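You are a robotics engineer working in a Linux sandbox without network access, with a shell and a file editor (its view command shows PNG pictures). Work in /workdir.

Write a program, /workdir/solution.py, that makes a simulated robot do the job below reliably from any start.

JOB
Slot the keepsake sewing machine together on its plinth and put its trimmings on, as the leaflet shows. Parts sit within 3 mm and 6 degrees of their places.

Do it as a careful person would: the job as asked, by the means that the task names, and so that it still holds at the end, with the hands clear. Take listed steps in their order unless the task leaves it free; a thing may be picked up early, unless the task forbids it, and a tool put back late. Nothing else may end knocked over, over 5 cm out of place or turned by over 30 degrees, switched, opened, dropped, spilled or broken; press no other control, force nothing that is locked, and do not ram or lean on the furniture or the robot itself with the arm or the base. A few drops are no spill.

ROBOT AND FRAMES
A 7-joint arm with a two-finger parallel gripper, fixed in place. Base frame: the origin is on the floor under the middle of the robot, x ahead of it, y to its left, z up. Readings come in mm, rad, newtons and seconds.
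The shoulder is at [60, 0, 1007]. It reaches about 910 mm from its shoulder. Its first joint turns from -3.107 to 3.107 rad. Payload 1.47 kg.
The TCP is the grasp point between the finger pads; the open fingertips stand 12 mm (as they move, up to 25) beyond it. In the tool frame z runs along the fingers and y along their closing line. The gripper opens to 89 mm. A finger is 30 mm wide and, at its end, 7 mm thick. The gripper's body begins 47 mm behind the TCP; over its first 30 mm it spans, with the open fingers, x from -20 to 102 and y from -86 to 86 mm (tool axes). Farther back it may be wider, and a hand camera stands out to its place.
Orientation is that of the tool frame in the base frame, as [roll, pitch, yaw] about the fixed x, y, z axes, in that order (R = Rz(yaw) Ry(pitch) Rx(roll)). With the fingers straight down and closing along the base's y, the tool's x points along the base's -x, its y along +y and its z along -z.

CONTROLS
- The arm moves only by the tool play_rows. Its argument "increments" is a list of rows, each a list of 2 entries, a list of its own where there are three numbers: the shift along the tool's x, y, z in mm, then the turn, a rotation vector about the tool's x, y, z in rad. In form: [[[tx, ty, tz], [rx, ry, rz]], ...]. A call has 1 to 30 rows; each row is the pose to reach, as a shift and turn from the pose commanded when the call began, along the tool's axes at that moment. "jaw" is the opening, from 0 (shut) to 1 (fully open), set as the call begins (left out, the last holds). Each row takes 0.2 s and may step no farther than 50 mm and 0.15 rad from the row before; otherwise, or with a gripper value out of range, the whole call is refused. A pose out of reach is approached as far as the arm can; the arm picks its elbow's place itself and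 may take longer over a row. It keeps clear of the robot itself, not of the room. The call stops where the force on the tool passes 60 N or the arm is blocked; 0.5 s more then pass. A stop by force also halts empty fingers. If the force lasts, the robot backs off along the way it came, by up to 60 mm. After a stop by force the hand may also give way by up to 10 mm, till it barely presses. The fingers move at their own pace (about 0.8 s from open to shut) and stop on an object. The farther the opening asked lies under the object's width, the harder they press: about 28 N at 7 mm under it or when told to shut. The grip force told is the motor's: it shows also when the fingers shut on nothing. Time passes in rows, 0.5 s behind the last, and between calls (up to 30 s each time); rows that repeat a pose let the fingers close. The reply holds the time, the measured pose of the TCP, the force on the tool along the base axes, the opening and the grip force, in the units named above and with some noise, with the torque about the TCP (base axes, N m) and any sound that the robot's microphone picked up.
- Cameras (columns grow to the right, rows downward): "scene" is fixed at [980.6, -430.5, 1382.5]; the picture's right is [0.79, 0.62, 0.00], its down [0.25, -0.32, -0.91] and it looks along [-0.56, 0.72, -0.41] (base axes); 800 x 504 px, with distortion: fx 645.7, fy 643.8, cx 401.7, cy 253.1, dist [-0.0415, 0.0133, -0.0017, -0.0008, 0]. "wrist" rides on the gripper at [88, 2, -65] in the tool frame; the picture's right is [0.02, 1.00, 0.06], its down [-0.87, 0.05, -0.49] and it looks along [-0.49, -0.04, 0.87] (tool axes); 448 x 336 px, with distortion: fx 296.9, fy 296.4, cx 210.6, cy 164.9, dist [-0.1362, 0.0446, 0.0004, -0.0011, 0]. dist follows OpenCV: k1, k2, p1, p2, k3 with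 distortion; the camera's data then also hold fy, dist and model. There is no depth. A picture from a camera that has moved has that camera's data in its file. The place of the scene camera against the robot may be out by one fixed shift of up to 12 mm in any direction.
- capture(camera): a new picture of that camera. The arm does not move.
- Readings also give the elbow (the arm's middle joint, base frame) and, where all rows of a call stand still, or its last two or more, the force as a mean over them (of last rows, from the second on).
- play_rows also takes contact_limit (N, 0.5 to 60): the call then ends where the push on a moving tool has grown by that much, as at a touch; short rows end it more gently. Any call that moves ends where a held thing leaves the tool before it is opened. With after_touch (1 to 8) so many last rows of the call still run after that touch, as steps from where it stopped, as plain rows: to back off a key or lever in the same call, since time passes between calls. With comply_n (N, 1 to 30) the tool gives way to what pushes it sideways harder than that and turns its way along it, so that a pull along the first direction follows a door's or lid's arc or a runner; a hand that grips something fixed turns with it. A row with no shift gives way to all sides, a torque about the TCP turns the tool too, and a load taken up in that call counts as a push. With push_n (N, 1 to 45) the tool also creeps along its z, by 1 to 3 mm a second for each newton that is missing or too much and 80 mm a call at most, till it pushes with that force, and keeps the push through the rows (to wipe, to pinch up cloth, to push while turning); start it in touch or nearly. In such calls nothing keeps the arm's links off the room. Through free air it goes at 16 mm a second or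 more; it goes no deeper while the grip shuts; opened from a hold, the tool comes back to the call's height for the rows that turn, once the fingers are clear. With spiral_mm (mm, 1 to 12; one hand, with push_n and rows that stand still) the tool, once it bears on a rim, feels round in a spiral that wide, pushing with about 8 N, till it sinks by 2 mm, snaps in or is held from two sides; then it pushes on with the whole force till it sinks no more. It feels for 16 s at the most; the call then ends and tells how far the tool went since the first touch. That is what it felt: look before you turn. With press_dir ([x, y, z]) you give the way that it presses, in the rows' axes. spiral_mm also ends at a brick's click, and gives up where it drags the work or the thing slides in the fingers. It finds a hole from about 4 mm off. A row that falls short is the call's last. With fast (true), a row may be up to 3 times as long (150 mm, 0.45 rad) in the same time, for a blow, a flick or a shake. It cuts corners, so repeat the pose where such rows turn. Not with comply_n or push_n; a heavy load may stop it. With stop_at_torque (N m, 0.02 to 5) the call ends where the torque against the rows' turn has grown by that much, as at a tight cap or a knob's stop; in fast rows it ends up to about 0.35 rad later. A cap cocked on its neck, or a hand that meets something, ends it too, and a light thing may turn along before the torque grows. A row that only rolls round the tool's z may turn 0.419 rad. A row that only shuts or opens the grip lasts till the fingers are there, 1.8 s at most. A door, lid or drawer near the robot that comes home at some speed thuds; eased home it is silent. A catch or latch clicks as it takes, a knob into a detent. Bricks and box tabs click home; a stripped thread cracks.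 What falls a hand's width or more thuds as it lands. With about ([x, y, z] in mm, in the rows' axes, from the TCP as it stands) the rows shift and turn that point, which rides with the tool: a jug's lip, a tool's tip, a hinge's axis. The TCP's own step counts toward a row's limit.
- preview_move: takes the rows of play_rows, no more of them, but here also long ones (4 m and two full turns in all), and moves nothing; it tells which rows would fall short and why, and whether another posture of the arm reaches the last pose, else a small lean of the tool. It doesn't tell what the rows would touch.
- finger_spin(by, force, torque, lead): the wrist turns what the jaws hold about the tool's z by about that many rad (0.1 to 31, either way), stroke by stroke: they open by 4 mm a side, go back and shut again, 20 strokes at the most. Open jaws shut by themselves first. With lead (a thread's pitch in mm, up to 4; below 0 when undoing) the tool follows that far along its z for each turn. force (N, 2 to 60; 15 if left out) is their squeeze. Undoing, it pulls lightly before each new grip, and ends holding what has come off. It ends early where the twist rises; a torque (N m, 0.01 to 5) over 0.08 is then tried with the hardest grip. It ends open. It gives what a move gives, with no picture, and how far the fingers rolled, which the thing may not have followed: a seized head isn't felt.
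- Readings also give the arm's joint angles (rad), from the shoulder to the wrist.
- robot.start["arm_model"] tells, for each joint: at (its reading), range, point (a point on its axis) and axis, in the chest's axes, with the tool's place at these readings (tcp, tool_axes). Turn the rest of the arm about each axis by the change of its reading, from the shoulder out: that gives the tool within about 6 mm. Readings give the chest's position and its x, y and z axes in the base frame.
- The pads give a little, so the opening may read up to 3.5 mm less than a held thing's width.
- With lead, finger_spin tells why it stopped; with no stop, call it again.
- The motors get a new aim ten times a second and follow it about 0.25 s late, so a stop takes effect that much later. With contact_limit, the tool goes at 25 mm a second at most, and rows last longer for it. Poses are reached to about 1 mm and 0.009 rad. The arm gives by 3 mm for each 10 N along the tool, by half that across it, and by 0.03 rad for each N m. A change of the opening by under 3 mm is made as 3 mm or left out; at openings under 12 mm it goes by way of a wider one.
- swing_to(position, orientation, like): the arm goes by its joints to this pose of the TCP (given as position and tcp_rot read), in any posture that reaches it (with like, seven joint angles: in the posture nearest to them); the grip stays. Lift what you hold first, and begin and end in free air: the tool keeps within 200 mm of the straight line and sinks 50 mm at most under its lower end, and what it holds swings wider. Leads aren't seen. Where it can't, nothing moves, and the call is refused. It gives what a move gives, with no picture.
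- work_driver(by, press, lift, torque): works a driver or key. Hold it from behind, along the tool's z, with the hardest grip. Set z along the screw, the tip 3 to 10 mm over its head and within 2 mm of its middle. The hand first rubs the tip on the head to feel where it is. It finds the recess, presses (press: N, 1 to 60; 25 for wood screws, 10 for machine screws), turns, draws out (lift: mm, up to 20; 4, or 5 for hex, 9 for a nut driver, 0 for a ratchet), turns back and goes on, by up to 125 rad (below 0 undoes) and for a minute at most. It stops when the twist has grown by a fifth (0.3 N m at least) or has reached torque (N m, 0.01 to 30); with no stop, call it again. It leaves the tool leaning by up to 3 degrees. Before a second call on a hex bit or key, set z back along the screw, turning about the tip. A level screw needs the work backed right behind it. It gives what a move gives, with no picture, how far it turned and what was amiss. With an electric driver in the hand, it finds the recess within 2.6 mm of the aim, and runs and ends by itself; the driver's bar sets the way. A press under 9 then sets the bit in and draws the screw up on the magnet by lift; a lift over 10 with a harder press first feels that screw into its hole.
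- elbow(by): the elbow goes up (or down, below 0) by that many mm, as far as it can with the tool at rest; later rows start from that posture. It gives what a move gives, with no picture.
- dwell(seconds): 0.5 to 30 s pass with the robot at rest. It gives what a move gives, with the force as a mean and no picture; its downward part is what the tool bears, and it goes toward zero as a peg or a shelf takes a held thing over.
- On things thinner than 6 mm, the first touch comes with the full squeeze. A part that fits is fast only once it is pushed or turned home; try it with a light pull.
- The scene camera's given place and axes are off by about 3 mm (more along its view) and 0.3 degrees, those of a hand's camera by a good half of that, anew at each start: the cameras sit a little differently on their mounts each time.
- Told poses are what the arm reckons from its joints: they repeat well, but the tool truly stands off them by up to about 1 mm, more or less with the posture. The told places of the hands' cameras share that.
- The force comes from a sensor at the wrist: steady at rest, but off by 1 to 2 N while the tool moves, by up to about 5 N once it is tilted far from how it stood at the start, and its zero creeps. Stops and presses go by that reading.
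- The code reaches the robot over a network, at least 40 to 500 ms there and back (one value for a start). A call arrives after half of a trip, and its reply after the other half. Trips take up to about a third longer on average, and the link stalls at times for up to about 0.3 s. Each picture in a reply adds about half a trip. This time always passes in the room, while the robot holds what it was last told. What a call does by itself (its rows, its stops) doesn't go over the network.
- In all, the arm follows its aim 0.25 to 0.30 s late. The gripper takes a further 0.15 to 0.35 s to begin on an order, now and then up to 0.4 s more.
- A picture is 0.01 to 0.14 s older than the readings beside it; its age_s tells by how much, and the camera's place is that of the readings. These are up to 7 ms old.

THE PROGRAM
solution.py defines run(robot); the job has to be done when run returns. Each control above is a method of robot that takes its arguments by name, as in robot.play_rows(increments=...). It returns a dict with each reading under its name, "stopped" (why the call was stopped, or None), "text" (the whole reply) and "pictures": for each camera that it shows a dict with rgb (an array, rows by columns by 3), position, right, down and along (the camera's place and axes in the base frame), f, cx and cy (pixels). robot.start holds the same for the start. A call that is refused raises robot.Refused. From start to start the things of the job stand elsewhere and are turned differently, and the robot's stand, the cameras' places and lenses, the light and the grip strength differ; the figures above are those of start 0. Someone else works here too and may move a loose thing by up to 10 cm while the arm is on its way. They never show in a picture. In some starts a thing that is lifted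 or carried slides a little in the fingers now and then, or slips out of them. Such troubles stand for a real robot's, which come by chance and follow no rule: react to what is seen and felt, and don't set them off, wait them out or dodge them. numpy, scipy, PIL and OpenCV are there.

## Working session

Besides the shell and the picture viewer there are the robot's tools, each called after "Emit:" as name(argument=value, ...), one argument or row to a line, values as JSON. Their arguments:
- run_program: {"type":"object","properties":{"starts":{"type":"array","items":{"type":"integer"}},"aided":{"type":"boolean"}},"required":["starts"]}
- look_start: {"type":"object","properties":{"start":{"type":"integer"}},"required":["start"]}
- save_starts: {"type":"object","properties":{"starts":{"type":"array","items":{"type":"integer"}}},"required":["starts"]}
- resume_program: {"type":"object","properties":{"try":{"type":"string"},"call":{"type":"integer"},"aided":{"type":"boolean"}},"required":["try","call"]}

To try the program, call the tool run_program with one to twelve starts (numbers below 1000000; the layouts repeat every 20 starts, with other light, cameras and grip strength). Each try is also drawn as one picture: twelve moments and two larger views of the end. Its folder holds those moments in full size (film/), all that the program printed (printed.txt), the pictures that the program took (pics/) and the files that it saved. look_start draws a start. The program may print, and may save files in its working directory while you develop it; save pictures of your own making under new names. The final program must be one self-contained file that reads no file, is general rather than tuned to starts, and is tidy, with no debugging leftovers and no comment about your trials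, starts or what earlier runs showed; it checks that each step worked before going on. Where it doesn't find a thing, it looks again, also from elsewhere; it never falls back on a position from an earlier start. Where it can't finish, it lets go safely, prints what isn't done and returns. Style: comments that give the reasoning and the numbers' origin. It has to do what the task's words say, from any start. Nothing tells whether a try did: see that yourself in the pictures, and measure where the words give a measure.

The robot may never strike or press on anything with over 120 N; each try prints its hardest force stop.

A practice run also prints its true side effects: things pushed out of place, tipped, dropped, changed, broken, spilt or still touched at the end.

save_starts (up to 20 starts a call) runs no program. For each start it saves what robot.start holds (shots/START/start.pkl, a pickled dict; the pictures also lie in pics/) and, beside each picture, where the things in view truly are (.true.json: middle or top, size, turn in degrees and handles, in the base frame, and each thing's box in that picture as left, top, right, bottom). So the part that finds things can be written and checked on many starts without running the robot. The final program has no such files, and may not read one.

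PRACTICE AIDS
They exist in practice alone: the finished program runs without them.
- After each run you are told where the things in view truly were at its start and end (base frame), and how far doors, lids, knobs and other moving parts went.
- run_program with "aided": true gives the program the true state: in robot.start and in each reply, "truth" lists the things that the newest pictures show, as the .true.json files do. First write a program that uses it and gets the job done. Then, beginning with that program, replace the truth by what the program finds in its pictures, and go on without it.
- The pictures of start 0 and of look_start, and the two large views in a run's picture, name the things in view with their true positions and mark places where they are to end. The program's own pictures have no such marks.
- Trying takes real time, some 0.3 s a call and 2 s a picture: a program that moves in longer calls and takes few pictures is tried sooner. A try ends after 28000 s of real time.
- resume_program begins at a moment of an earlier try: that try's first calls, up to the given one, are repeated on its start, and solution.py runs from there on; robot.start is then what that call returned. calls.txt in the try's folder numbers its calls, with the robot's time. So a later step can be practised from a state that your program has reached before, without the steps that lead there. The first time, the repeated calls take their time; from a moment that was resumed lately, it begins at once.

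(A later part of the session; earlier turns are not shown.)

```bash
cd /workdir && wc -l src/* && cat src/50_job.py
```

```text
   331 src/10_geometry.py
   121 src/20_kit.py
   210 src/25_sight.py
   123 src/27_search.py
   234 src/30_arm.py
   449 src/40_bench.py
   404 src/50_job.py
  1872 total
# ------------------------------------------------------------- choosing a grip

# Where on the pads a pinch may lie: across them, back from their tip, and what that costs in mm of
# clearance.  A flat part on the table is only reached by the tip or, leaning, by a corner.
CONTACTS = [(0, 7, 0), (0, 4, 0.6), (9, 6, 0.6), (-9, 6, 0.6), (11, 4, 2.5), (-11, 4, 2.5), (0, 1.4, 4), (13, 1.7, 5), (-13, 1.7, 5)]
MOST_LEAN = 1.2               # beyond this the hand's body meets the table
STROKE = 35.0                 # of a nudge: enough to make room for a finger
HEADINGS = np.arange(-8, 8) * np.pi / 8
BACK_OFF = upright(z=-40)     # the straight run along the fingers before a grip and after letting go

Grip = namedtuple("Grip", "cost pose width opening")      # pose: the closed hand's, in the part's frame
Target = namedtuple("Target", "base poses entry")         # poses of the part, in the frame of the base


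def lean_of(hand):
    return np.pi - tilt_of(hand)


def grips_of(part, *ends):
    """The ways to hold a part without leaning too far at either end of its way (each a list of poses), cheapest first."""
    grips, ups = [], [np.array(places)[:, 2, :3] for places in ends]
    for rank, (x, z, way, width) in enumerate(part.kind.pinches):
        width *= part.scale
        for flip, angle in itertools.product((0,) if part.round else (0, np.pi), np.arange(-19, 21) * np.pi / 20):
            hand = pose(part.scale * np.array([x, 0, z])) @ way @ hand_pose((0, 0, 0), flip, angle)
            lean = max(np.arccos((-up @ hand[:3, 2]).max().clip(-1, 1)) for up in ups)
            for (across, back, cost), (play, tight) in itertools.product(CONTACTS, ((10, 0), (6, 0.5))):
                opening = max(13, round(width + play))       # under 12 mm the jaws go by way of a wider opening
                if lean < MOST_LEAN and opening < WIDEST:
                    grips.append(Grip(0.7 * rank + cost + tight + 2 * lean, hand @ upright(-across, 0, back - fingertip(width)), width, opening))
    return sorted(grips, key=lambda grip: grip.cost)


class Planner:
    """Rates hand poses among the things as they stand now, in mm of clearance less penalties."""

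    def __init__(self, bench, part):
        self.bench, self.arm, self.part, self.others = bench, bench.arm, part, bench.obstacles(part)

    def room(self, hand, gap):
        """Clearance up to 4 mm; away from the fingertips, where the model is rougher, more is asked for."""
        skin = self.arm.skin(gap)
        points, doubt = apply(hand, skin), np.clip((fingertip(gap) - skin[:, 2]) / 30, 1, 2.5)
        room = min(4, ((points[:, 2] - self.bench.level) / doubt).min(), self.bench.wall_room(points) / 2.5)
        for thing in self.others:
            if room > 0 and (near := thing.surrounds(points, 10)).any():
                room = min(room, (thing.distance(points[near]) / doubt[near]).min())
        return room

    def rate(self, place, grip, entry, to_beat):
        """How good the grip is with the part at that place; -inf if it is impossible or no better than `to_beat`."""
        hand, closed = place @ grip.pose, round(grip.width)
        if lean_of(hand) > MOST_LEAN or self.arm.slack(hand) < 0:
            return -np.inf
        score = 4
        for step, gap in [(hand, closed)] + [(hand @ upright(z=-back), grip.opening) for back in (0, 20, 40)] + [
                (raised(hand, entry + 8), closed), (raised(hand, 60), closed), (raised(hand @ BACK_OFF, 40), grip.opening)]:
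            score = min(score, self.room(step, gap))
            if score <= max(0, to_beat):
                return -np.inf
        skin, eye = self.part.at(place).skin(6), (hand @ BACK_OFF @ self.arm.mount)[:3, 3]
        hidden = np.any([thing.hides(skin, eye, -0.3) for thing in self.others], axis=0).mean()
        return score - 2 * max(0, hidden - 0.3) - max(self.arm.strain(hand), self.arm.strain(raised(hand @ BACK_OFF, 30)))

    def best_place(self, places, grip, entry, to_beat, heading):
        """The best of the places for this grip, with a liking for a hand that leans least and stays near `heading`."""
        best, hands = (-np.inf, None), [place @ grip.pose for place in places]
        leans = np.array([lean_of(hand) for hand in hands])
        costs = 2 * (leans - leans.min()) + [0.15 * abs(wrap(yaw_of(hand) - heading)) for hand in hands]
        for i in np.argsort(costs):
            score = self.rate(places[i], grip, entry, max(to_beat, best[0]) + costs[i]) - costs[i]
            if score > best[0]:
                best = (score, places[i])
        return best

    def stopover(self):
        """A place on the table, and the headings for a part lying there at which the hand can lean far over its top."""
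        reaching = hand_pose((0, -25, 35), np.pi / 2, -1)
        options = []
        for spot in self.bench.clearings(self.part):
            ease = {yaw: self.room(hand, 70) - self.arm.strain(hand) for yaw in HEADINGS for hand in [upright(*spot, yaw) @ reaching]}
            options.append((spot, [yaw for yaw in HEADINGS if ease[yaw] > 3.5]))
        spot, yaws = max(options, key=lambda option: min(len(option[1]), 4))
        return Body("table", REST, pose(spot)), yaws or HEADINGS

    def stroke(self, way):
        """Where the shut fingers can come down beside the part to push it that way, or None."""
        part, skin = self.part, self.arm.skin(0)
        leans = [(0, 0, 0), (0, -0.4, 0), (0, 0.3, 0), (0.4, 0, 0), (-0.4, 0, 0)]
        for aside, lean, yaw in itertools.product((0, 6, -6, 12, -12), leans, HEADINGS):
            hand = upright(yaw=yaw) @ pose(turn=lean) @ FINGERS_DOWN @ upright(z=-fingertip(0))
            hand = pose(part.middle + aside * np.cross(UP, way)) @ hand
            hand = raised(hand, max(part.middle[2] - 3, part.lowest + 1.2) - apply(hand, skin)[:, 2].min())
            if self.room(hand, 0) < 1 or self.arm.strain(hand) > 1:
                continue
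            reach = max((back for back in range(0, 110, 3) if part.distance(apply(hand, skin) - back * way).min() < 1), default=-1)
            start = pose(-(reach + 5) * way) @ hand
            if reach >= 0 and min(self.room(pose(shift) @ start, 0) for shift in (0 * UP, 25 * UP, 50 * UP, STROKE / 2 * way, STROKE * way)) >= 1:
                return start
        return None

    def nudge(self):
        """How to push a hemmed-in part into the open, and not off the table: (the hand's pose at the start, the way), or None."""
        part, skin = self.part, self.part.skin()
        fences = [other for other in self.others if other.skin(6)[:, 2].max() > part.lowest + 2]

        def freedom(way):
            gaps = [min(fence.distance(skin + step * way).min() for fence in fences) for step in np.linspace(5, STROKE - 5, 5)]
            return min(gaps[-1], 20) + 3 * min(0, *gaps) + 60 * (self.bench.table_share(part.middle + [2 * STROKE * way])[0] - 1)

        for way in sorted((upright(yaw=heading)[:3, 0] for heading in HEADINGS), key=freedom, reverse=True):
            if freedom(way) > -10 and (start := self.stroke(way)) is not None:
                return start, way
        return None

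    def transfer(self, target):
        """The grip that suits best both where the part lies and at the target: (grip, the part's pose for it), or None."""
        part, alone = self.part, self.part.at(np.eye(4))
        if part.round and 0.1 < tilt_of(part.pose) < 3:          # count its spin from where its x axis is level
< truncated lines 189-198 >
...ost, yaw_of(self.arm.pose))
            if source is not None:
                there, _ = self.best_place(goals, grip, target.entry, best + grip.cost, yaw_of(source @ grip.pose))
                if min(here, there) - grip.cost > best:
                    best, plan = min(here, there) - grip.cost, (grip, source)
        return plan


# --------------------------------------------------------------------- the job

# The lead-ins catch a part from about a millimetre off, so tries this far apart leave no gap.
PECKS = [(0, 0)] + [radius * np.array([np.cos(angle), np.sin(angle)]) for radius, count in ((1.1, 8), (2.3, 12))
                    for angle in 5 * np.arange(count) * 2 * np.pi / count]


class Job:
    def __init__(self, robot):
        self.bench = Bench(robot)
        self.arm = self.bench.arm
        self.held = None          # pose of the part in the hand, in the tool frame

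    def targets(self, part):
        """The part's seat, then stopovers from which it can be taken anew, the handiest first."""
        bench, plinth = self.bench, self.bench.plinth
        targets = [Target(plinth, [inv(plinth.pose) @ plinth.frame(*part.seat) @ twin for twin in part.kind.twins], part.entry)]
        if slots := bench.free_slots(part):
            targets.append(Target(bench.stand, [inv(bench.stand.pose) @ place for place in slots], 12))
        # Set down on its edge, a plate drops flat; another part drops onto its foot from a small tilt.
        tilts = (np.pi / 2, 1.0, 0.3) if part.kind.slots else (0, 0.5, np.pi / 2, np.pi) if part.round else (0, 0.5, 0.8, 1.1, DECK_OVER)
        spot, handy = Planner(bench, part).stopover()
        for tilt in tilts:
            yaws = handy if part.kind.slots or tilt > 1.2 else HEADINGS
            tilted = [part.at(upright(yaw=yaw) @ pose(turn=(tilt, 0, 0)) @ way) for yaw in yaws for way in TWO_WAYS]
            targets.append(Target(spot, [pose(-np.r_[twin.middle[:2], twin.lowest]) @ twin.pose for twin in tilted], 0))
        return targets

    def pick(self, part, grip):
        arm, bench = self.arm, self.bench
        ready = part.pose @ grip.pose @ BACK_OFF
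        # A plate is edge on from above, so there is a picture from beside it, too; more if the part will be hidden.
        if bench.hidden(part, ready) > 0.6:
            views = bench.look_round(part, 2)
        else:
            views = [bench.look_from(ready @ upright(0, 50 * np.sign(ready[:3, 1] @ (arm.shoulder - ready[:3, 3])), -30))]
        arm.set_gap(grip.opening)
        bench.travel(ready)
        arm.go([ready], 15)
        views.append(bench.look())
        seen = views[-1].sees(part.skin(6), bench.things(part)).mean() > 0.5
        if not bench.track(part, views) or seen and support([part], views[-1:], bench.things(part)) < FOUND / 2:
            raise Setback(f"the {part.name} is not where it was")
        hand = part.pose @ grip.pose
        # Heights are known to about 2 mm.  So the fingers come in 4 mm over the ground, and feel for it if they are to graze it.
        clearance = apply(hand, arm.skin(round(grip.width)))[:, 2].min() - part.lowest
        above = raised(hand, np.clip(4 - clearance, 0, 3))
        arm.go([above @ upright(z=-28)], 8)
        if arm.feel(above, hand[:3, 2], 5) > 2.5 / np.cos(lean_of(hand)):
            raise Setback(f"the fingers met something beside the {part.name}")
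        if clearance < 4:
            arm.feel(raised(hand, -5 if clearance < 1.2 else 0), UP, 3)
        # A frail part cracks when it is squashed by 5 mm; with the jaws set 4.5 mm under its width it is held with about 10 N.
        arm.set_gap(max(0, grip.width - 4.5) if part.kind.frail else 0)
        # The pads give, so the opening may read up to 3.5 mm short.
        if not (arm.holds and grip.width - 4 < arm.gap < grip.width + 2.5):
            raise Setback(f"the fingers missed the {part.name}")
        # Closing squares the part to the pads and centres it between them.
        held = inv(arm.pose) @ part.pose
        self.held = about((0, 0, 18), np.cross((held @ grip.pose)[:3, 1], (0, 1, 0))) @ held
        self.held[1, 3] -= apply(self.held @ grip.pose, (0, 0, 18))[1]
        arm.go([raised(arm.pose, 16)], 5)

    def nudge(self, part):
        """Push a part that no grip reaches a little way with the shut fingers."""
        arm, plan = self.arm, Planner(self.bench, part).nudge()
        if not plan:
            raise Setback(f"the fingers cannot get at the {part.name}")
        start, way = plan
        arm.set_gap(0)
        self.bench.travel(raised(start, 50))
        arm.feel(start, UP, 3)
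        arm.feel(pose(STROKE * way) @ arm.pose, way, 4)
        arm.go([pose(-3 * way) @ arm.pose, pose(50 * UP - 3 * way) @ arm.pose], 8)
        arm.set_gap(WIDEST / 2)
        self.bench.hunt(part, [part.middle + STROKE * way], [])

    def check_hold(self, part, views):
        """See whether the part has slid down between the pads or, if it is a plate, swung round them."""
        hand, others = self.arm.pose, self.bench.things(part)
        part.pose = hand @ self.held
        if not self.arm.holds:
            raise Setback(f"the {part.name} has slipped out")
        level = unit(np.cross(hand[:3, 1], UP))
        axes = np.array([level, hand[:3, 1], np.cross(level, hand[:3, 1])]).T
        _, share = best_fit([part.at(part.pose)], views, others, (0.15, 0.1, 0.15, 0, 0.001, 0), axes=axes, reach=4)
        stretches = np.split(np.array([(x, 0, z) for z in np.arange(-24, 3, 1.5) for x in (-1, 0, 1)]) @ axes.T, 6)
        # A plate is edge on to the hand's camera, so its slide gains little support.  More is asked of a swing,
        # and the more the smaller the part, since its few edges can fit by chance.
        slide = [0], (0.15, 0.1, 2, 0, 0.001, 0), 0.02
        swing = np.arange(-10, 11) / 20, (0.5, 0.1, 2, 0, 0.02, 0), 2.5 / part.radius
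        for angles, leeway, gain in [slide] if part.round else [slide, swing]:
            turned = [part.at(hand @ about((0, 0, 15), (0, angle, 0)) @ inv(hand) @ part.pose) for angle in angles]
            guesses = sorted((best_shift(twin, views, shifts, 2) for twin in turned for shifts in stretches), key=lambda guess: -guess[0])
            moved, better = best_fit([part.at(part.pose)] + [guess for _, guess in guesses[:4]], views, others, leeway, axes=axes)
            if better > max(FOUND, share + gain) and norm((moved.pose - part.pose)[:3, 3]) > 1.8:
                share, self.held = better - gain, inv(hand) @ moved.pose
        part.pose = hand @ self.held

    def take_aim(self, part, base):
        """Look at the part in the hand, and at the machine or stand under it."""
        bench = self.bench
        views = [bench.look(), bench.look("scene")]
        self.check_hold(part, views)
        if base is bench.plinth and not bench.track_machine(views[:1]):
            bench.find_machine(views)
        elif base is bench.stand:
            bench.track_stand(views[:1])

    def bring(self, part, grip, target):
        """Carry the part to just over the target; returns the pose that it is to have there in the base's frame, or None."""
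        arm, base = self.arm, target.base
        for _ in range(3):
            part.pose = arm.pose @ self.held
            goals = [base.pose @ place for place in target.poses]
            _, goal = Planner(self.bench, part).best_place(goals, grip, target.entry, -np.inf, yaw_of(arm.pose))
            if goal is None:
                break
            place = inv(base.pose) @ goal
            self.bench.travel(raised(goal, target.entry + 25) @ inv(self.held), part)
            self.take_aim(part, base)
            if norm((base.pose @ place - goal)[:3, 3]) < 6:
                return place
        return None

    def press(self, home):
        """Push for as long as the part sinks; returns how far above `home` the hand ends."""
        height, force = np.inf, float(np.clip(self.arm.state["gripper_force"] / 2, 4, 10))       # so that the pads do not slide
        while True:
            self.arm.feel(raised(home, -4), UP, force)       # the arm gives by 3 mm under 10 N
            before, height = height, self.arm.pose[2, 3] - home[2, 3]
            if height < 1.2 or height > before - 0.4:
                return height

    def insert(self, part, target, place):
        """Lower the part by feel; where it bears too early, try again a little aside.  True once it is down."""
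        arm, heights = self.arm, []

        def home(aside):
            hand = target.base.pose @ place @ inv(self.held)
            return pose(apply(upright(yaw=yaw_of(hand)), (*aside, 0))) @ hand

        for aside in PECKS:
            # The last move before the picture goes down, as the next will: that takes up the joints' play.
            arm.go([raised(home(aside), target.entry + lift) for lift in (12, 7)], 5)
            self.take_aim(part, target.base)
            arm.go([raised(home(aside), target.entry + 4)], 3)
            height = self.press(home(aside))
            # A part that slid unseen is home where the deepest tries end alike; the more tries, the more slide is believed.
            alike = abs(height - min(heights, default=np.inf)) < 0.5 and height < min(4.5 + 0.4 * len(heights), target.entry - 3)
            if height < 2 or alike or not target.entry:
                # What may still stand proud gets a firm push; on the deck's thin pins the pads first slide down to its plate.
                if target.base is self.bench.plinth and (height > 1.2 or part.solids is DECK):
                    arm.feel(raised(home(aside), -12), UP, 18)
                return True
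            heights.append(height)
            arm.go([raised(arm.pose, max(5, target.entry + 5 - height))], 4)
        return False

    def let_go(self, opening):
        self.held = None
        self.arm.set_gap(opening)
        with suppress(OutOfReach):
            self.arm.go([self.arm.pose @ BACK_OFF], 8)

    def withdraw(self):
        """After a setback: set down what is still in the hand, and get the hand clear."""
        arm = self.arm
        with suppress(Setback):
            if self.held is not None and arm.holds and "left the tool" not in arm.state["text"]:
                arm.feel(raised(arm.pose, self.bench.level - arm.pose[2, 3]), UP, 4)
        with suppress(Setback):
            self.let_go(max(14, arm.gap + 6))
            arm.go([arm.within_reach(raised(arm.pose, max(0, self.bench.level + 180 - arm.pose[2, 3])), 0)], 25)

    def sits(self, part, views):
        """Whether the pictures show the part in its place, well within the 3 mm and 6 degrees that are allowed."""
        bench = self.bench
        bench.track_machine(views)
        seated = part.at(bench.plinth.frame(*part.seat))
        rock = 0.03       # a plate's play in its slot
        guesses = [part.at(raised(seated.pose, height) @ pose(turn=(angle, 0, 0))) for height in (0, 4, 8) for angle in (0, -rock, rock)]
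        play = 0.05 if part.solids is DECK else 1       # sideways; without any, the deck's height is the easier to see
        found, share = best_fit(guesses, views, bench.things(part), (play, play, 1.5, rock, rock, 0.003))
        there = share > FOUND and norm(found.middle - seated.middle) < 1.2 + play and tilt_of(found.pose) < 0.07
        if there:
            part.pose = seated.pose
        return there

    def move_part(self, part):
        """One go at a part: to its seat if a grip allows, else to a stopover.  True if it then sits."""
        bench, planner, targets = self.bench, Planner(self.bench, part), self.targets(part)
        while not (plan := planner.transfer(targets[0])):
            targets.pop(0)
            if not targets:
                self.nudge(part)
                return False
        grip, part.pose = plan
        self.pick(part, grip)
        for target in targets:
            with suppress(OutOfReach):
                place = self.bring(part, grip, target)
                if place is not None and self.insert(part, target, place):
                    break
        else:
            raise Setback(f"there is no place to put the {part.name} down")
        part.pose = target.base.pose @ place
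        self.let_go(grip.opening)
        if target.base is not bench.plinth:
            bench.hunt(part, [part.middle], [])
            return False
        if self.sits(part, [bench.look(), bench.look("scene")]) or self.sits(part, bench.look_round(part, 2)):
            return True
        raise Setback(f"the {part.name} does not sit right")

    def fit(self, part):
        """Bring a part to its place, looking for it anew after each setback."""
        bench, surprised = self.bench, part.pose is None
        last_seen, hunts = bench.plinth.point(part.seat[:3]), 0
        for _ in range(12):
            try:
                if surprised:
                    part.pose, hunts = None, hunts + 1
                    overviews = bench.take_stock(min(hunts, 3))
                    close = bench.hunt(part, [last_seen] if part.pose is None else [part.middle, last_seen], overviews)
                    surprised, hunts = False, 0
                    if norm((part.pose - bench.plinth.frame(*part.seat))[:2, 3]) < 3 and self.sits(part, close):
                        break
                if self.move_part(part):
                    break
            except Setback as setback:
                print(f"Looking again: {setback}.")
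                surprised = True
                if part.pose is not None:
                    last_seen = part.middle if self.held is None else part.at(self.arm.pose @ self.held).middle
                self.withdraw()
        else:
            raise Setback(f"the {part.name} could not be put in its place")
        bench.machine.append(part)

    def inspect(self):
        """A last look all round.  A part that has been knocked off since is fitted again, unless others rest on it."""
        bench = self.bench
        views = bench.look_round(bench.plinth, 4, 280)
        if not bench.track_machine(views):
            bench.find_machine(views)
        for part in bench.parts:
            if not self.sits(part, views) and not self.sits(part, bench.look_round(part, 3)):
                bench.machine.remove(part)
                if any(other.seat[2] > part.seat[2] and part.distance(other.skin()).min() < 1 for other in bench.parts):
                    raise Setback(f"the {part.name} no longer sits right, and other parts rest on it")
                part.pose = None
                self.fit(part)


def run(robot):
    job = Job(robot)
    bench = job.bench
    try:
        bench.survey()
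        for part in bench.parts:
            job.fit(part)
        job.inspect()
    except Setback as setback:
        missing = [part.name for part in bench.parts if part not in bench.machine]
        print(f"Stopped: {setback}.  Not done: {', '.join(missing)}.")
    with suppress(Setback):
        bench.travel(job.arm.home)
```

```bash
cd /workdir && cat src/30_arm.py
```

```text
# ------------------------------------------------------------ the arm and hand

WIDEST = 89.0
POST = (-105, 165)        # the post on the robot's own platform; the arm touches it with its middle line 105 mm away

# The hand as traced in the cameras' pictures: its body in the tool frame, a finger from the middle of its pad's tip.
PALM = [Slab(outline((-20, -47), (-38, -150), (-38, -300), (38, -300), (38, -150), (30, -47)), 100, ON_EDGE),
        Slab(rectangle(-57, -30, -120, -80), 32, ON_EDGE)]
FINGER = [Slab(outline((-15, -38), (15, -38), (15, 0, 3), (-15, 0, 3)), 7, upright(y=3.7) @ ON_EDGE, "black"),
          Slab(rectangle(-10, 10, -38, -9), 6, upright(y=10) @ ON_EDGE)]


class Setback(Exception):
    """A step did not work out; the text says how."""


class OutOfReach(Setback):
    """The arm did not get where it was sent."""


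def fingertip(gap):
    """How far the tips stand beyond the TCP: they swing on 55 mm links, from 12 (open) to 25."""
    return 12 + np.sqrt(55 ** 2 - (gap / 2 - 9) ** 2) - 42


@lru_cache(maxsize=None)
def fingers(gap):
    half, tip = gap / 2, fingertip(gap)
    knuckle = np.array([52 + 0.78 * half, -41 - 0.55 * half])
    links = outline((half + 1, tip - 38), (min(half + 1, 15), -47), (45, -85), knuckle - (0, 9), knuckle, (half + 17, tip - 38))
    one = [solid.moved(upright(0, half, tip)) for solid in FINGER] + [Slab(links, 30, ACROSS)]
    return one + [solid.moved(HALF_TURN) for solid in one]


class Arm:
    """The robot's moves, its reach and the shape of its hand."""

    def __init__(self, robot):
        self.robot, self.state, self.asked_gap = robot, robot.start, WIDEST
        model, chest = robot.start["arm_model"], np.array(robot.start["chest position"])
        self.points, self.axes, self.zeros = chest + model["point"], np.array(model["axis"]), model["at"]
        self.ranges = np.array(model["range"])
        self.tool = pose(chest + model["tcp"], Rotation.from_matrix(np.array(model["tool_axes"]).T).as_rotvec())
        self.shoulder, elbow, wrist = self.points[[1, 3, 5]]
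        self.span, self.wrist = norm(elbow - self.shoulder) + norm(wrist - elbow), apply(inv(self.tool), wrist)
        self.home = self.pose
        self.mount = inv(self.pose) @ camera_pose(robot.start["pictures"]["wrist"])
        camera = apply(self.mount, (0, 0, -15))[::2]
        self.bracket = [Slab(rectangle(-15, 15, -15, 15), 30, self.mount @ upright(z=-15)),
                        Slab(outline((35, -116), (35, -128), camera - (0, 6), camera + (0, 6)), 14, ON_EDGE)]

    @property
    def pose(self):
        return pose(self.state["position"], Rotation.from_euler("xyz", self.state["tcp_rot"]).as_rotvec())

    @property
    def gap(self):
        return self.state["finger_gap"]

    @property
    def holds(self):
        return self.gap > self.asked_gap + 1.2

    @lru_cache(maxsize=None)
    def hand(self, gap):
        """The hand in the tool frame, at an opening in whole mm."""
        return Body("hand", PALM + self.bracket + fingers(gap), np.eye(4))

    @lru_cache(maxsize=None)
    def skin(self, gap):
        return np.vstack([apply(solid.place, solid.skin(7 if solid in PALM else 4)) for solid in self.hand(gap).solids])

    def slack(self, target):
        """How much farther the arm could stretch at this pose."""
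        shoulder = apply(inv(target), self.shoulder)
        return self.span - np.hypot(norm(shoulder[:2]) - norm(self.wrist[:2]), shoulder[2] - self.wrist[2])

    def within_reach(self, target, rise):
        """The pose, drawn towards the robot till it can be reached, also `rise` higher."""
        inward = pose(-apply(upright(yaw=self.bearing(target[:3, 3])), (2, 0, 0)))
        for _ in range(150):
            if min(self.slack(target), self.slack(raised(target, rise))) > 8:
                break
            target = inward @ target
        return target

    def chain(self, angles):
        """Each joint's line (point, axis) at these angles, and the tool's pose."""
        moved, lines = np.eye(4), []
        for point, axis, change in zip(self.points, self.axes, angles - self.zeros):
            lines.append((apply(moved, point), moved[:3, :3] @ axis))
            moved = moved @ about(point, axis * change)
        return np.array(lines), moved @ self.tool

    def post_room(self, angles):
        """How far the upper arm and the forearm keep from the post."""
        joints = self.chain(angles)[0][[1, 3, 5], 0, :2]
        return norm(np.linspace(joints[:2], joints[1:], 12) - POST, axis=2).min() - 105

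    def nearer(self, angles, target, elbow_free):
        """One damped Newton step of the joints towards a pose; also tells the error before it, 300 mm to the rad."""
        lines, reached = self.chain(angles)
        error = np.r_[target[:3, 3] - reached[:3, 3], 300 * turn_of(target @ inv(reached))]
        jacobian = np.array([np.r_[np.cross(axis, reached[:3, 3] - point), 300 * axis] for point, axis in lines]).T
        jacobian[:, 2] *= elbow_free
        step = np.linalg.solve(jacobian.T @ jacobian + 100 * np.eye(7), jacobian.T @ error)
        return angles + step * 0.4 / max(0.4, np.abs(step).max()), norm(error)

    def joints_for(self, target):
        """Joint angles that reach the pose with the elbow on top, or None."""
        bearing = self.bearing(target[:3, 3])
        angles = np.array([bearing, 0.3, 0, 1.8, 0, 1.0, wrap(bearing - yaw_of(target))])
        for _ in range(30 if self.slack(target) > 4 else 0):
            angles, error = self.nearer(angles, target, False)
            if error < 1:
                return np.r_[angles[:6], wrap(angles[6])]
        return None

    def follow(self, angles, course):
        """The joints' angles along a course; the robot too moves them as little as it can."""
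        return np.array(list(itertools.accumulate(course, lambda now, place: self.nearer(now, place, True)[0], initial=angles)))

    def overrun(self, course):
        """How far a joint would come into the last 0.05 rad of its range, or the arm into the last 18 mm before the post (as 0.6)."""
        now = np.array(self.state["joint angles"])
        low, high = np.minimum(self.ranges[:, 0] + 0.05, now - 0.02), np.maximum(self.ranges[:, 1] - 0.05, now + 0.02)
        angles = self.follow(now, course)
        intrusion = min(18, self.post_room(now) - 2) - min(map(self.post_room, angles[::-3]))
        return max(np.abs(angles - angles.clip(low, high)).max(), intrusion / 30)

    def strain(self, target):
        """0 for an easy pose; grows near the last joint's stops, the robot's column or post, a stretched arm, and a twisted or straight wrist."""
        angles = self.joints_for(target)
        if angles is None:
            return np.inf
        nearest = self.radius(apply(target, [self.mount[:3, 3], self.wrist * UP])).min()
        excess = [abs(angles[6]) - 2.8, 280 - nearest, 28 - self.post_room(angles), 15 - self.slack(target),
                  abs(angles[4]) - 1.6, min(0.5, 0.3 - angles[5])]
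        return float(np.maximum(excess, 0) @ (4, 0.04, 0.3, 0.3, 3, 2))

    def bearing(self, point):
        return np.arctan2(point[1] - self.shoulder[1], point[0] - self.shoulder[0])

    def radius(self, points):
        return norm((points - self.shoulder)[..., :2], axis=-1)

    @staticmethod
    def course(start, target, step, turn=None, turn_step=0.12):
        """Evenly spaced poses that end at the target."""
        if turn is None:
            turn = wrap(yaw_of(target) - yaw_of(start))
        rest = turn_of(inv(upright(yaw=turn) @ start) @ target)
        shift = target[:3, 3] - start[:3, 3]
        count = int(max(norm(shift) / step, (abs(turn) + norm(rest)) / turn_step)) + 1
        poses = []
        for share in np.arange(1, count + 1) / count:
            poses.append(upright(yaw=turn * share) @ start @ pose(turn=rest * share))
            poses[-1][:3, 3] = start[:3, 3] + shift * share
        return poses

    def play(self, poses, **options):
        """Go through the poses; returns why the robot stopped, or None.

        Rows are reckoned from the measured pose, so each move takes out the lag that the last one left.
        """
        for first in range(0, len(poses), 24):       # 24 rows turn by less than half a turn
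            steps = [inv(self.pose) @ place for place in poses[first:first + 24]]
            try:
                self.state = self.robot.play_rows(increments=[[step[:3, 3].tolist(), turn_of(step).tolist()] for step in steps], **options)
            except self.robot.Refused as refusal:       # the last call fell short of where this one begins
                raise OutOfReach("the arm fell short") from refusal
            if self.state["stopped"]:
                return self.state["stopped"]
        return None

    def go(self, stations, step):
        """Move through free air by way of the stations, `step` mm a row."""
        fine = [place for start, end in zip([self.pose, *stations], stations) for place in self.course(start, end, step / 8, None, 0.02)]
        rows = [self.pose]
        for place, following in zip(fine, fine[1:]):
            ahead = inv(rows[-1]) @ following
            if norm(ahead[:3, 3]) > step or norm(turn_of(ahead)) > 0.125:
                rows.append(place)
        if stopped := self.play(rows[1:] + fine[-1:]):
            raise (OutOfReach if "robot's body" in stopped else Setback)(stopped)
        if norm(self.pose[:3, 3] - stations[-1][:3, 3]) > 6:
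            raise OutOfReach("the arm fell short")

    def feel(self, target, way, force):
        """Come slowly at the target along a line till the push has grown by `force`; returns how far short the hand ends."""
        start = pose(way * (way @ (self.pose - target)[:3, 3])) @ target
        stopped = self.play(self.course(start, target, 2.5), contact_limit=force)
        if stopped and "force" not in stopped:
            raise Setback(stopped)
        short = (self.pose - target)[:3, 3]
        # A touch in the last quarter second comes too late for a stop; the arm then gives by 0.3 mm a newton.
        if not stopped and norm(short) > 6 + 0.3 * norm(self.state["ft_force"]):
            raise OutOfReach("the arm fell short")
        if not stopped and norm(short) > 1.2:       # the arm is left sprung; later rows would carry that on
            self.play([pose(short) @ self.pose])
        return norm(short)

    def settle(self):
        """The arm creeps on by a millimetre after a move, which a picture's age would turn into an error."""
        self.state = self.robot.dwell(seconds=0.5)

    @property
    def flipped(self):
        """Coming through its straight line, the wrist may have turned over; so it reaches little."""
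        *_, twist, bend, _ = self.state["joint angles"]
        return abs(twist) > 1.8 and bend < 0

    def swing(self, target, then):
        """Go by the joints, into the posture from which the pose `then` is reached with the elbow on top."""
        if (angles := self.joints_for(then)) is not None:
            like = self.follow(angles, self.course(then, target, 10))[-1]
            with suppress(self.robot.Refused):
                self.state = self.robot.swing_to(position=target[:3, 3].tolist(), like=like.tolist(),
                                                 orientation=Rotation.from_matrix(target[:3, :3]).as_euler("xyz").tolist())

    def lift_elbow(self, in_free_air):
        """The arm lets its elbow wander sideways as the hand turns, till the first or the last joint runs out."""
        _, upper_arm, swing, *_, roll = self.state["joint angles"]
        if abs(swing) > (0.15 if abs(roll) > 2.85 else 0.6) and upper_arm > 0.15:
            self.state = self.robot.elbow(by=200)
        # With the upper arm upright the elbow can go no higher.
        if abs(self.state["joint angles"][2]) > 1 and in_free_air and not self.flipped:
            self.swing(self.pose, self.pose)

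    def set_gap(self, gap):
        self.asked_gap = gap
        self.play([self.pose], jaw=float(np.clip(gap / WIDEST, 0, 1)))
```

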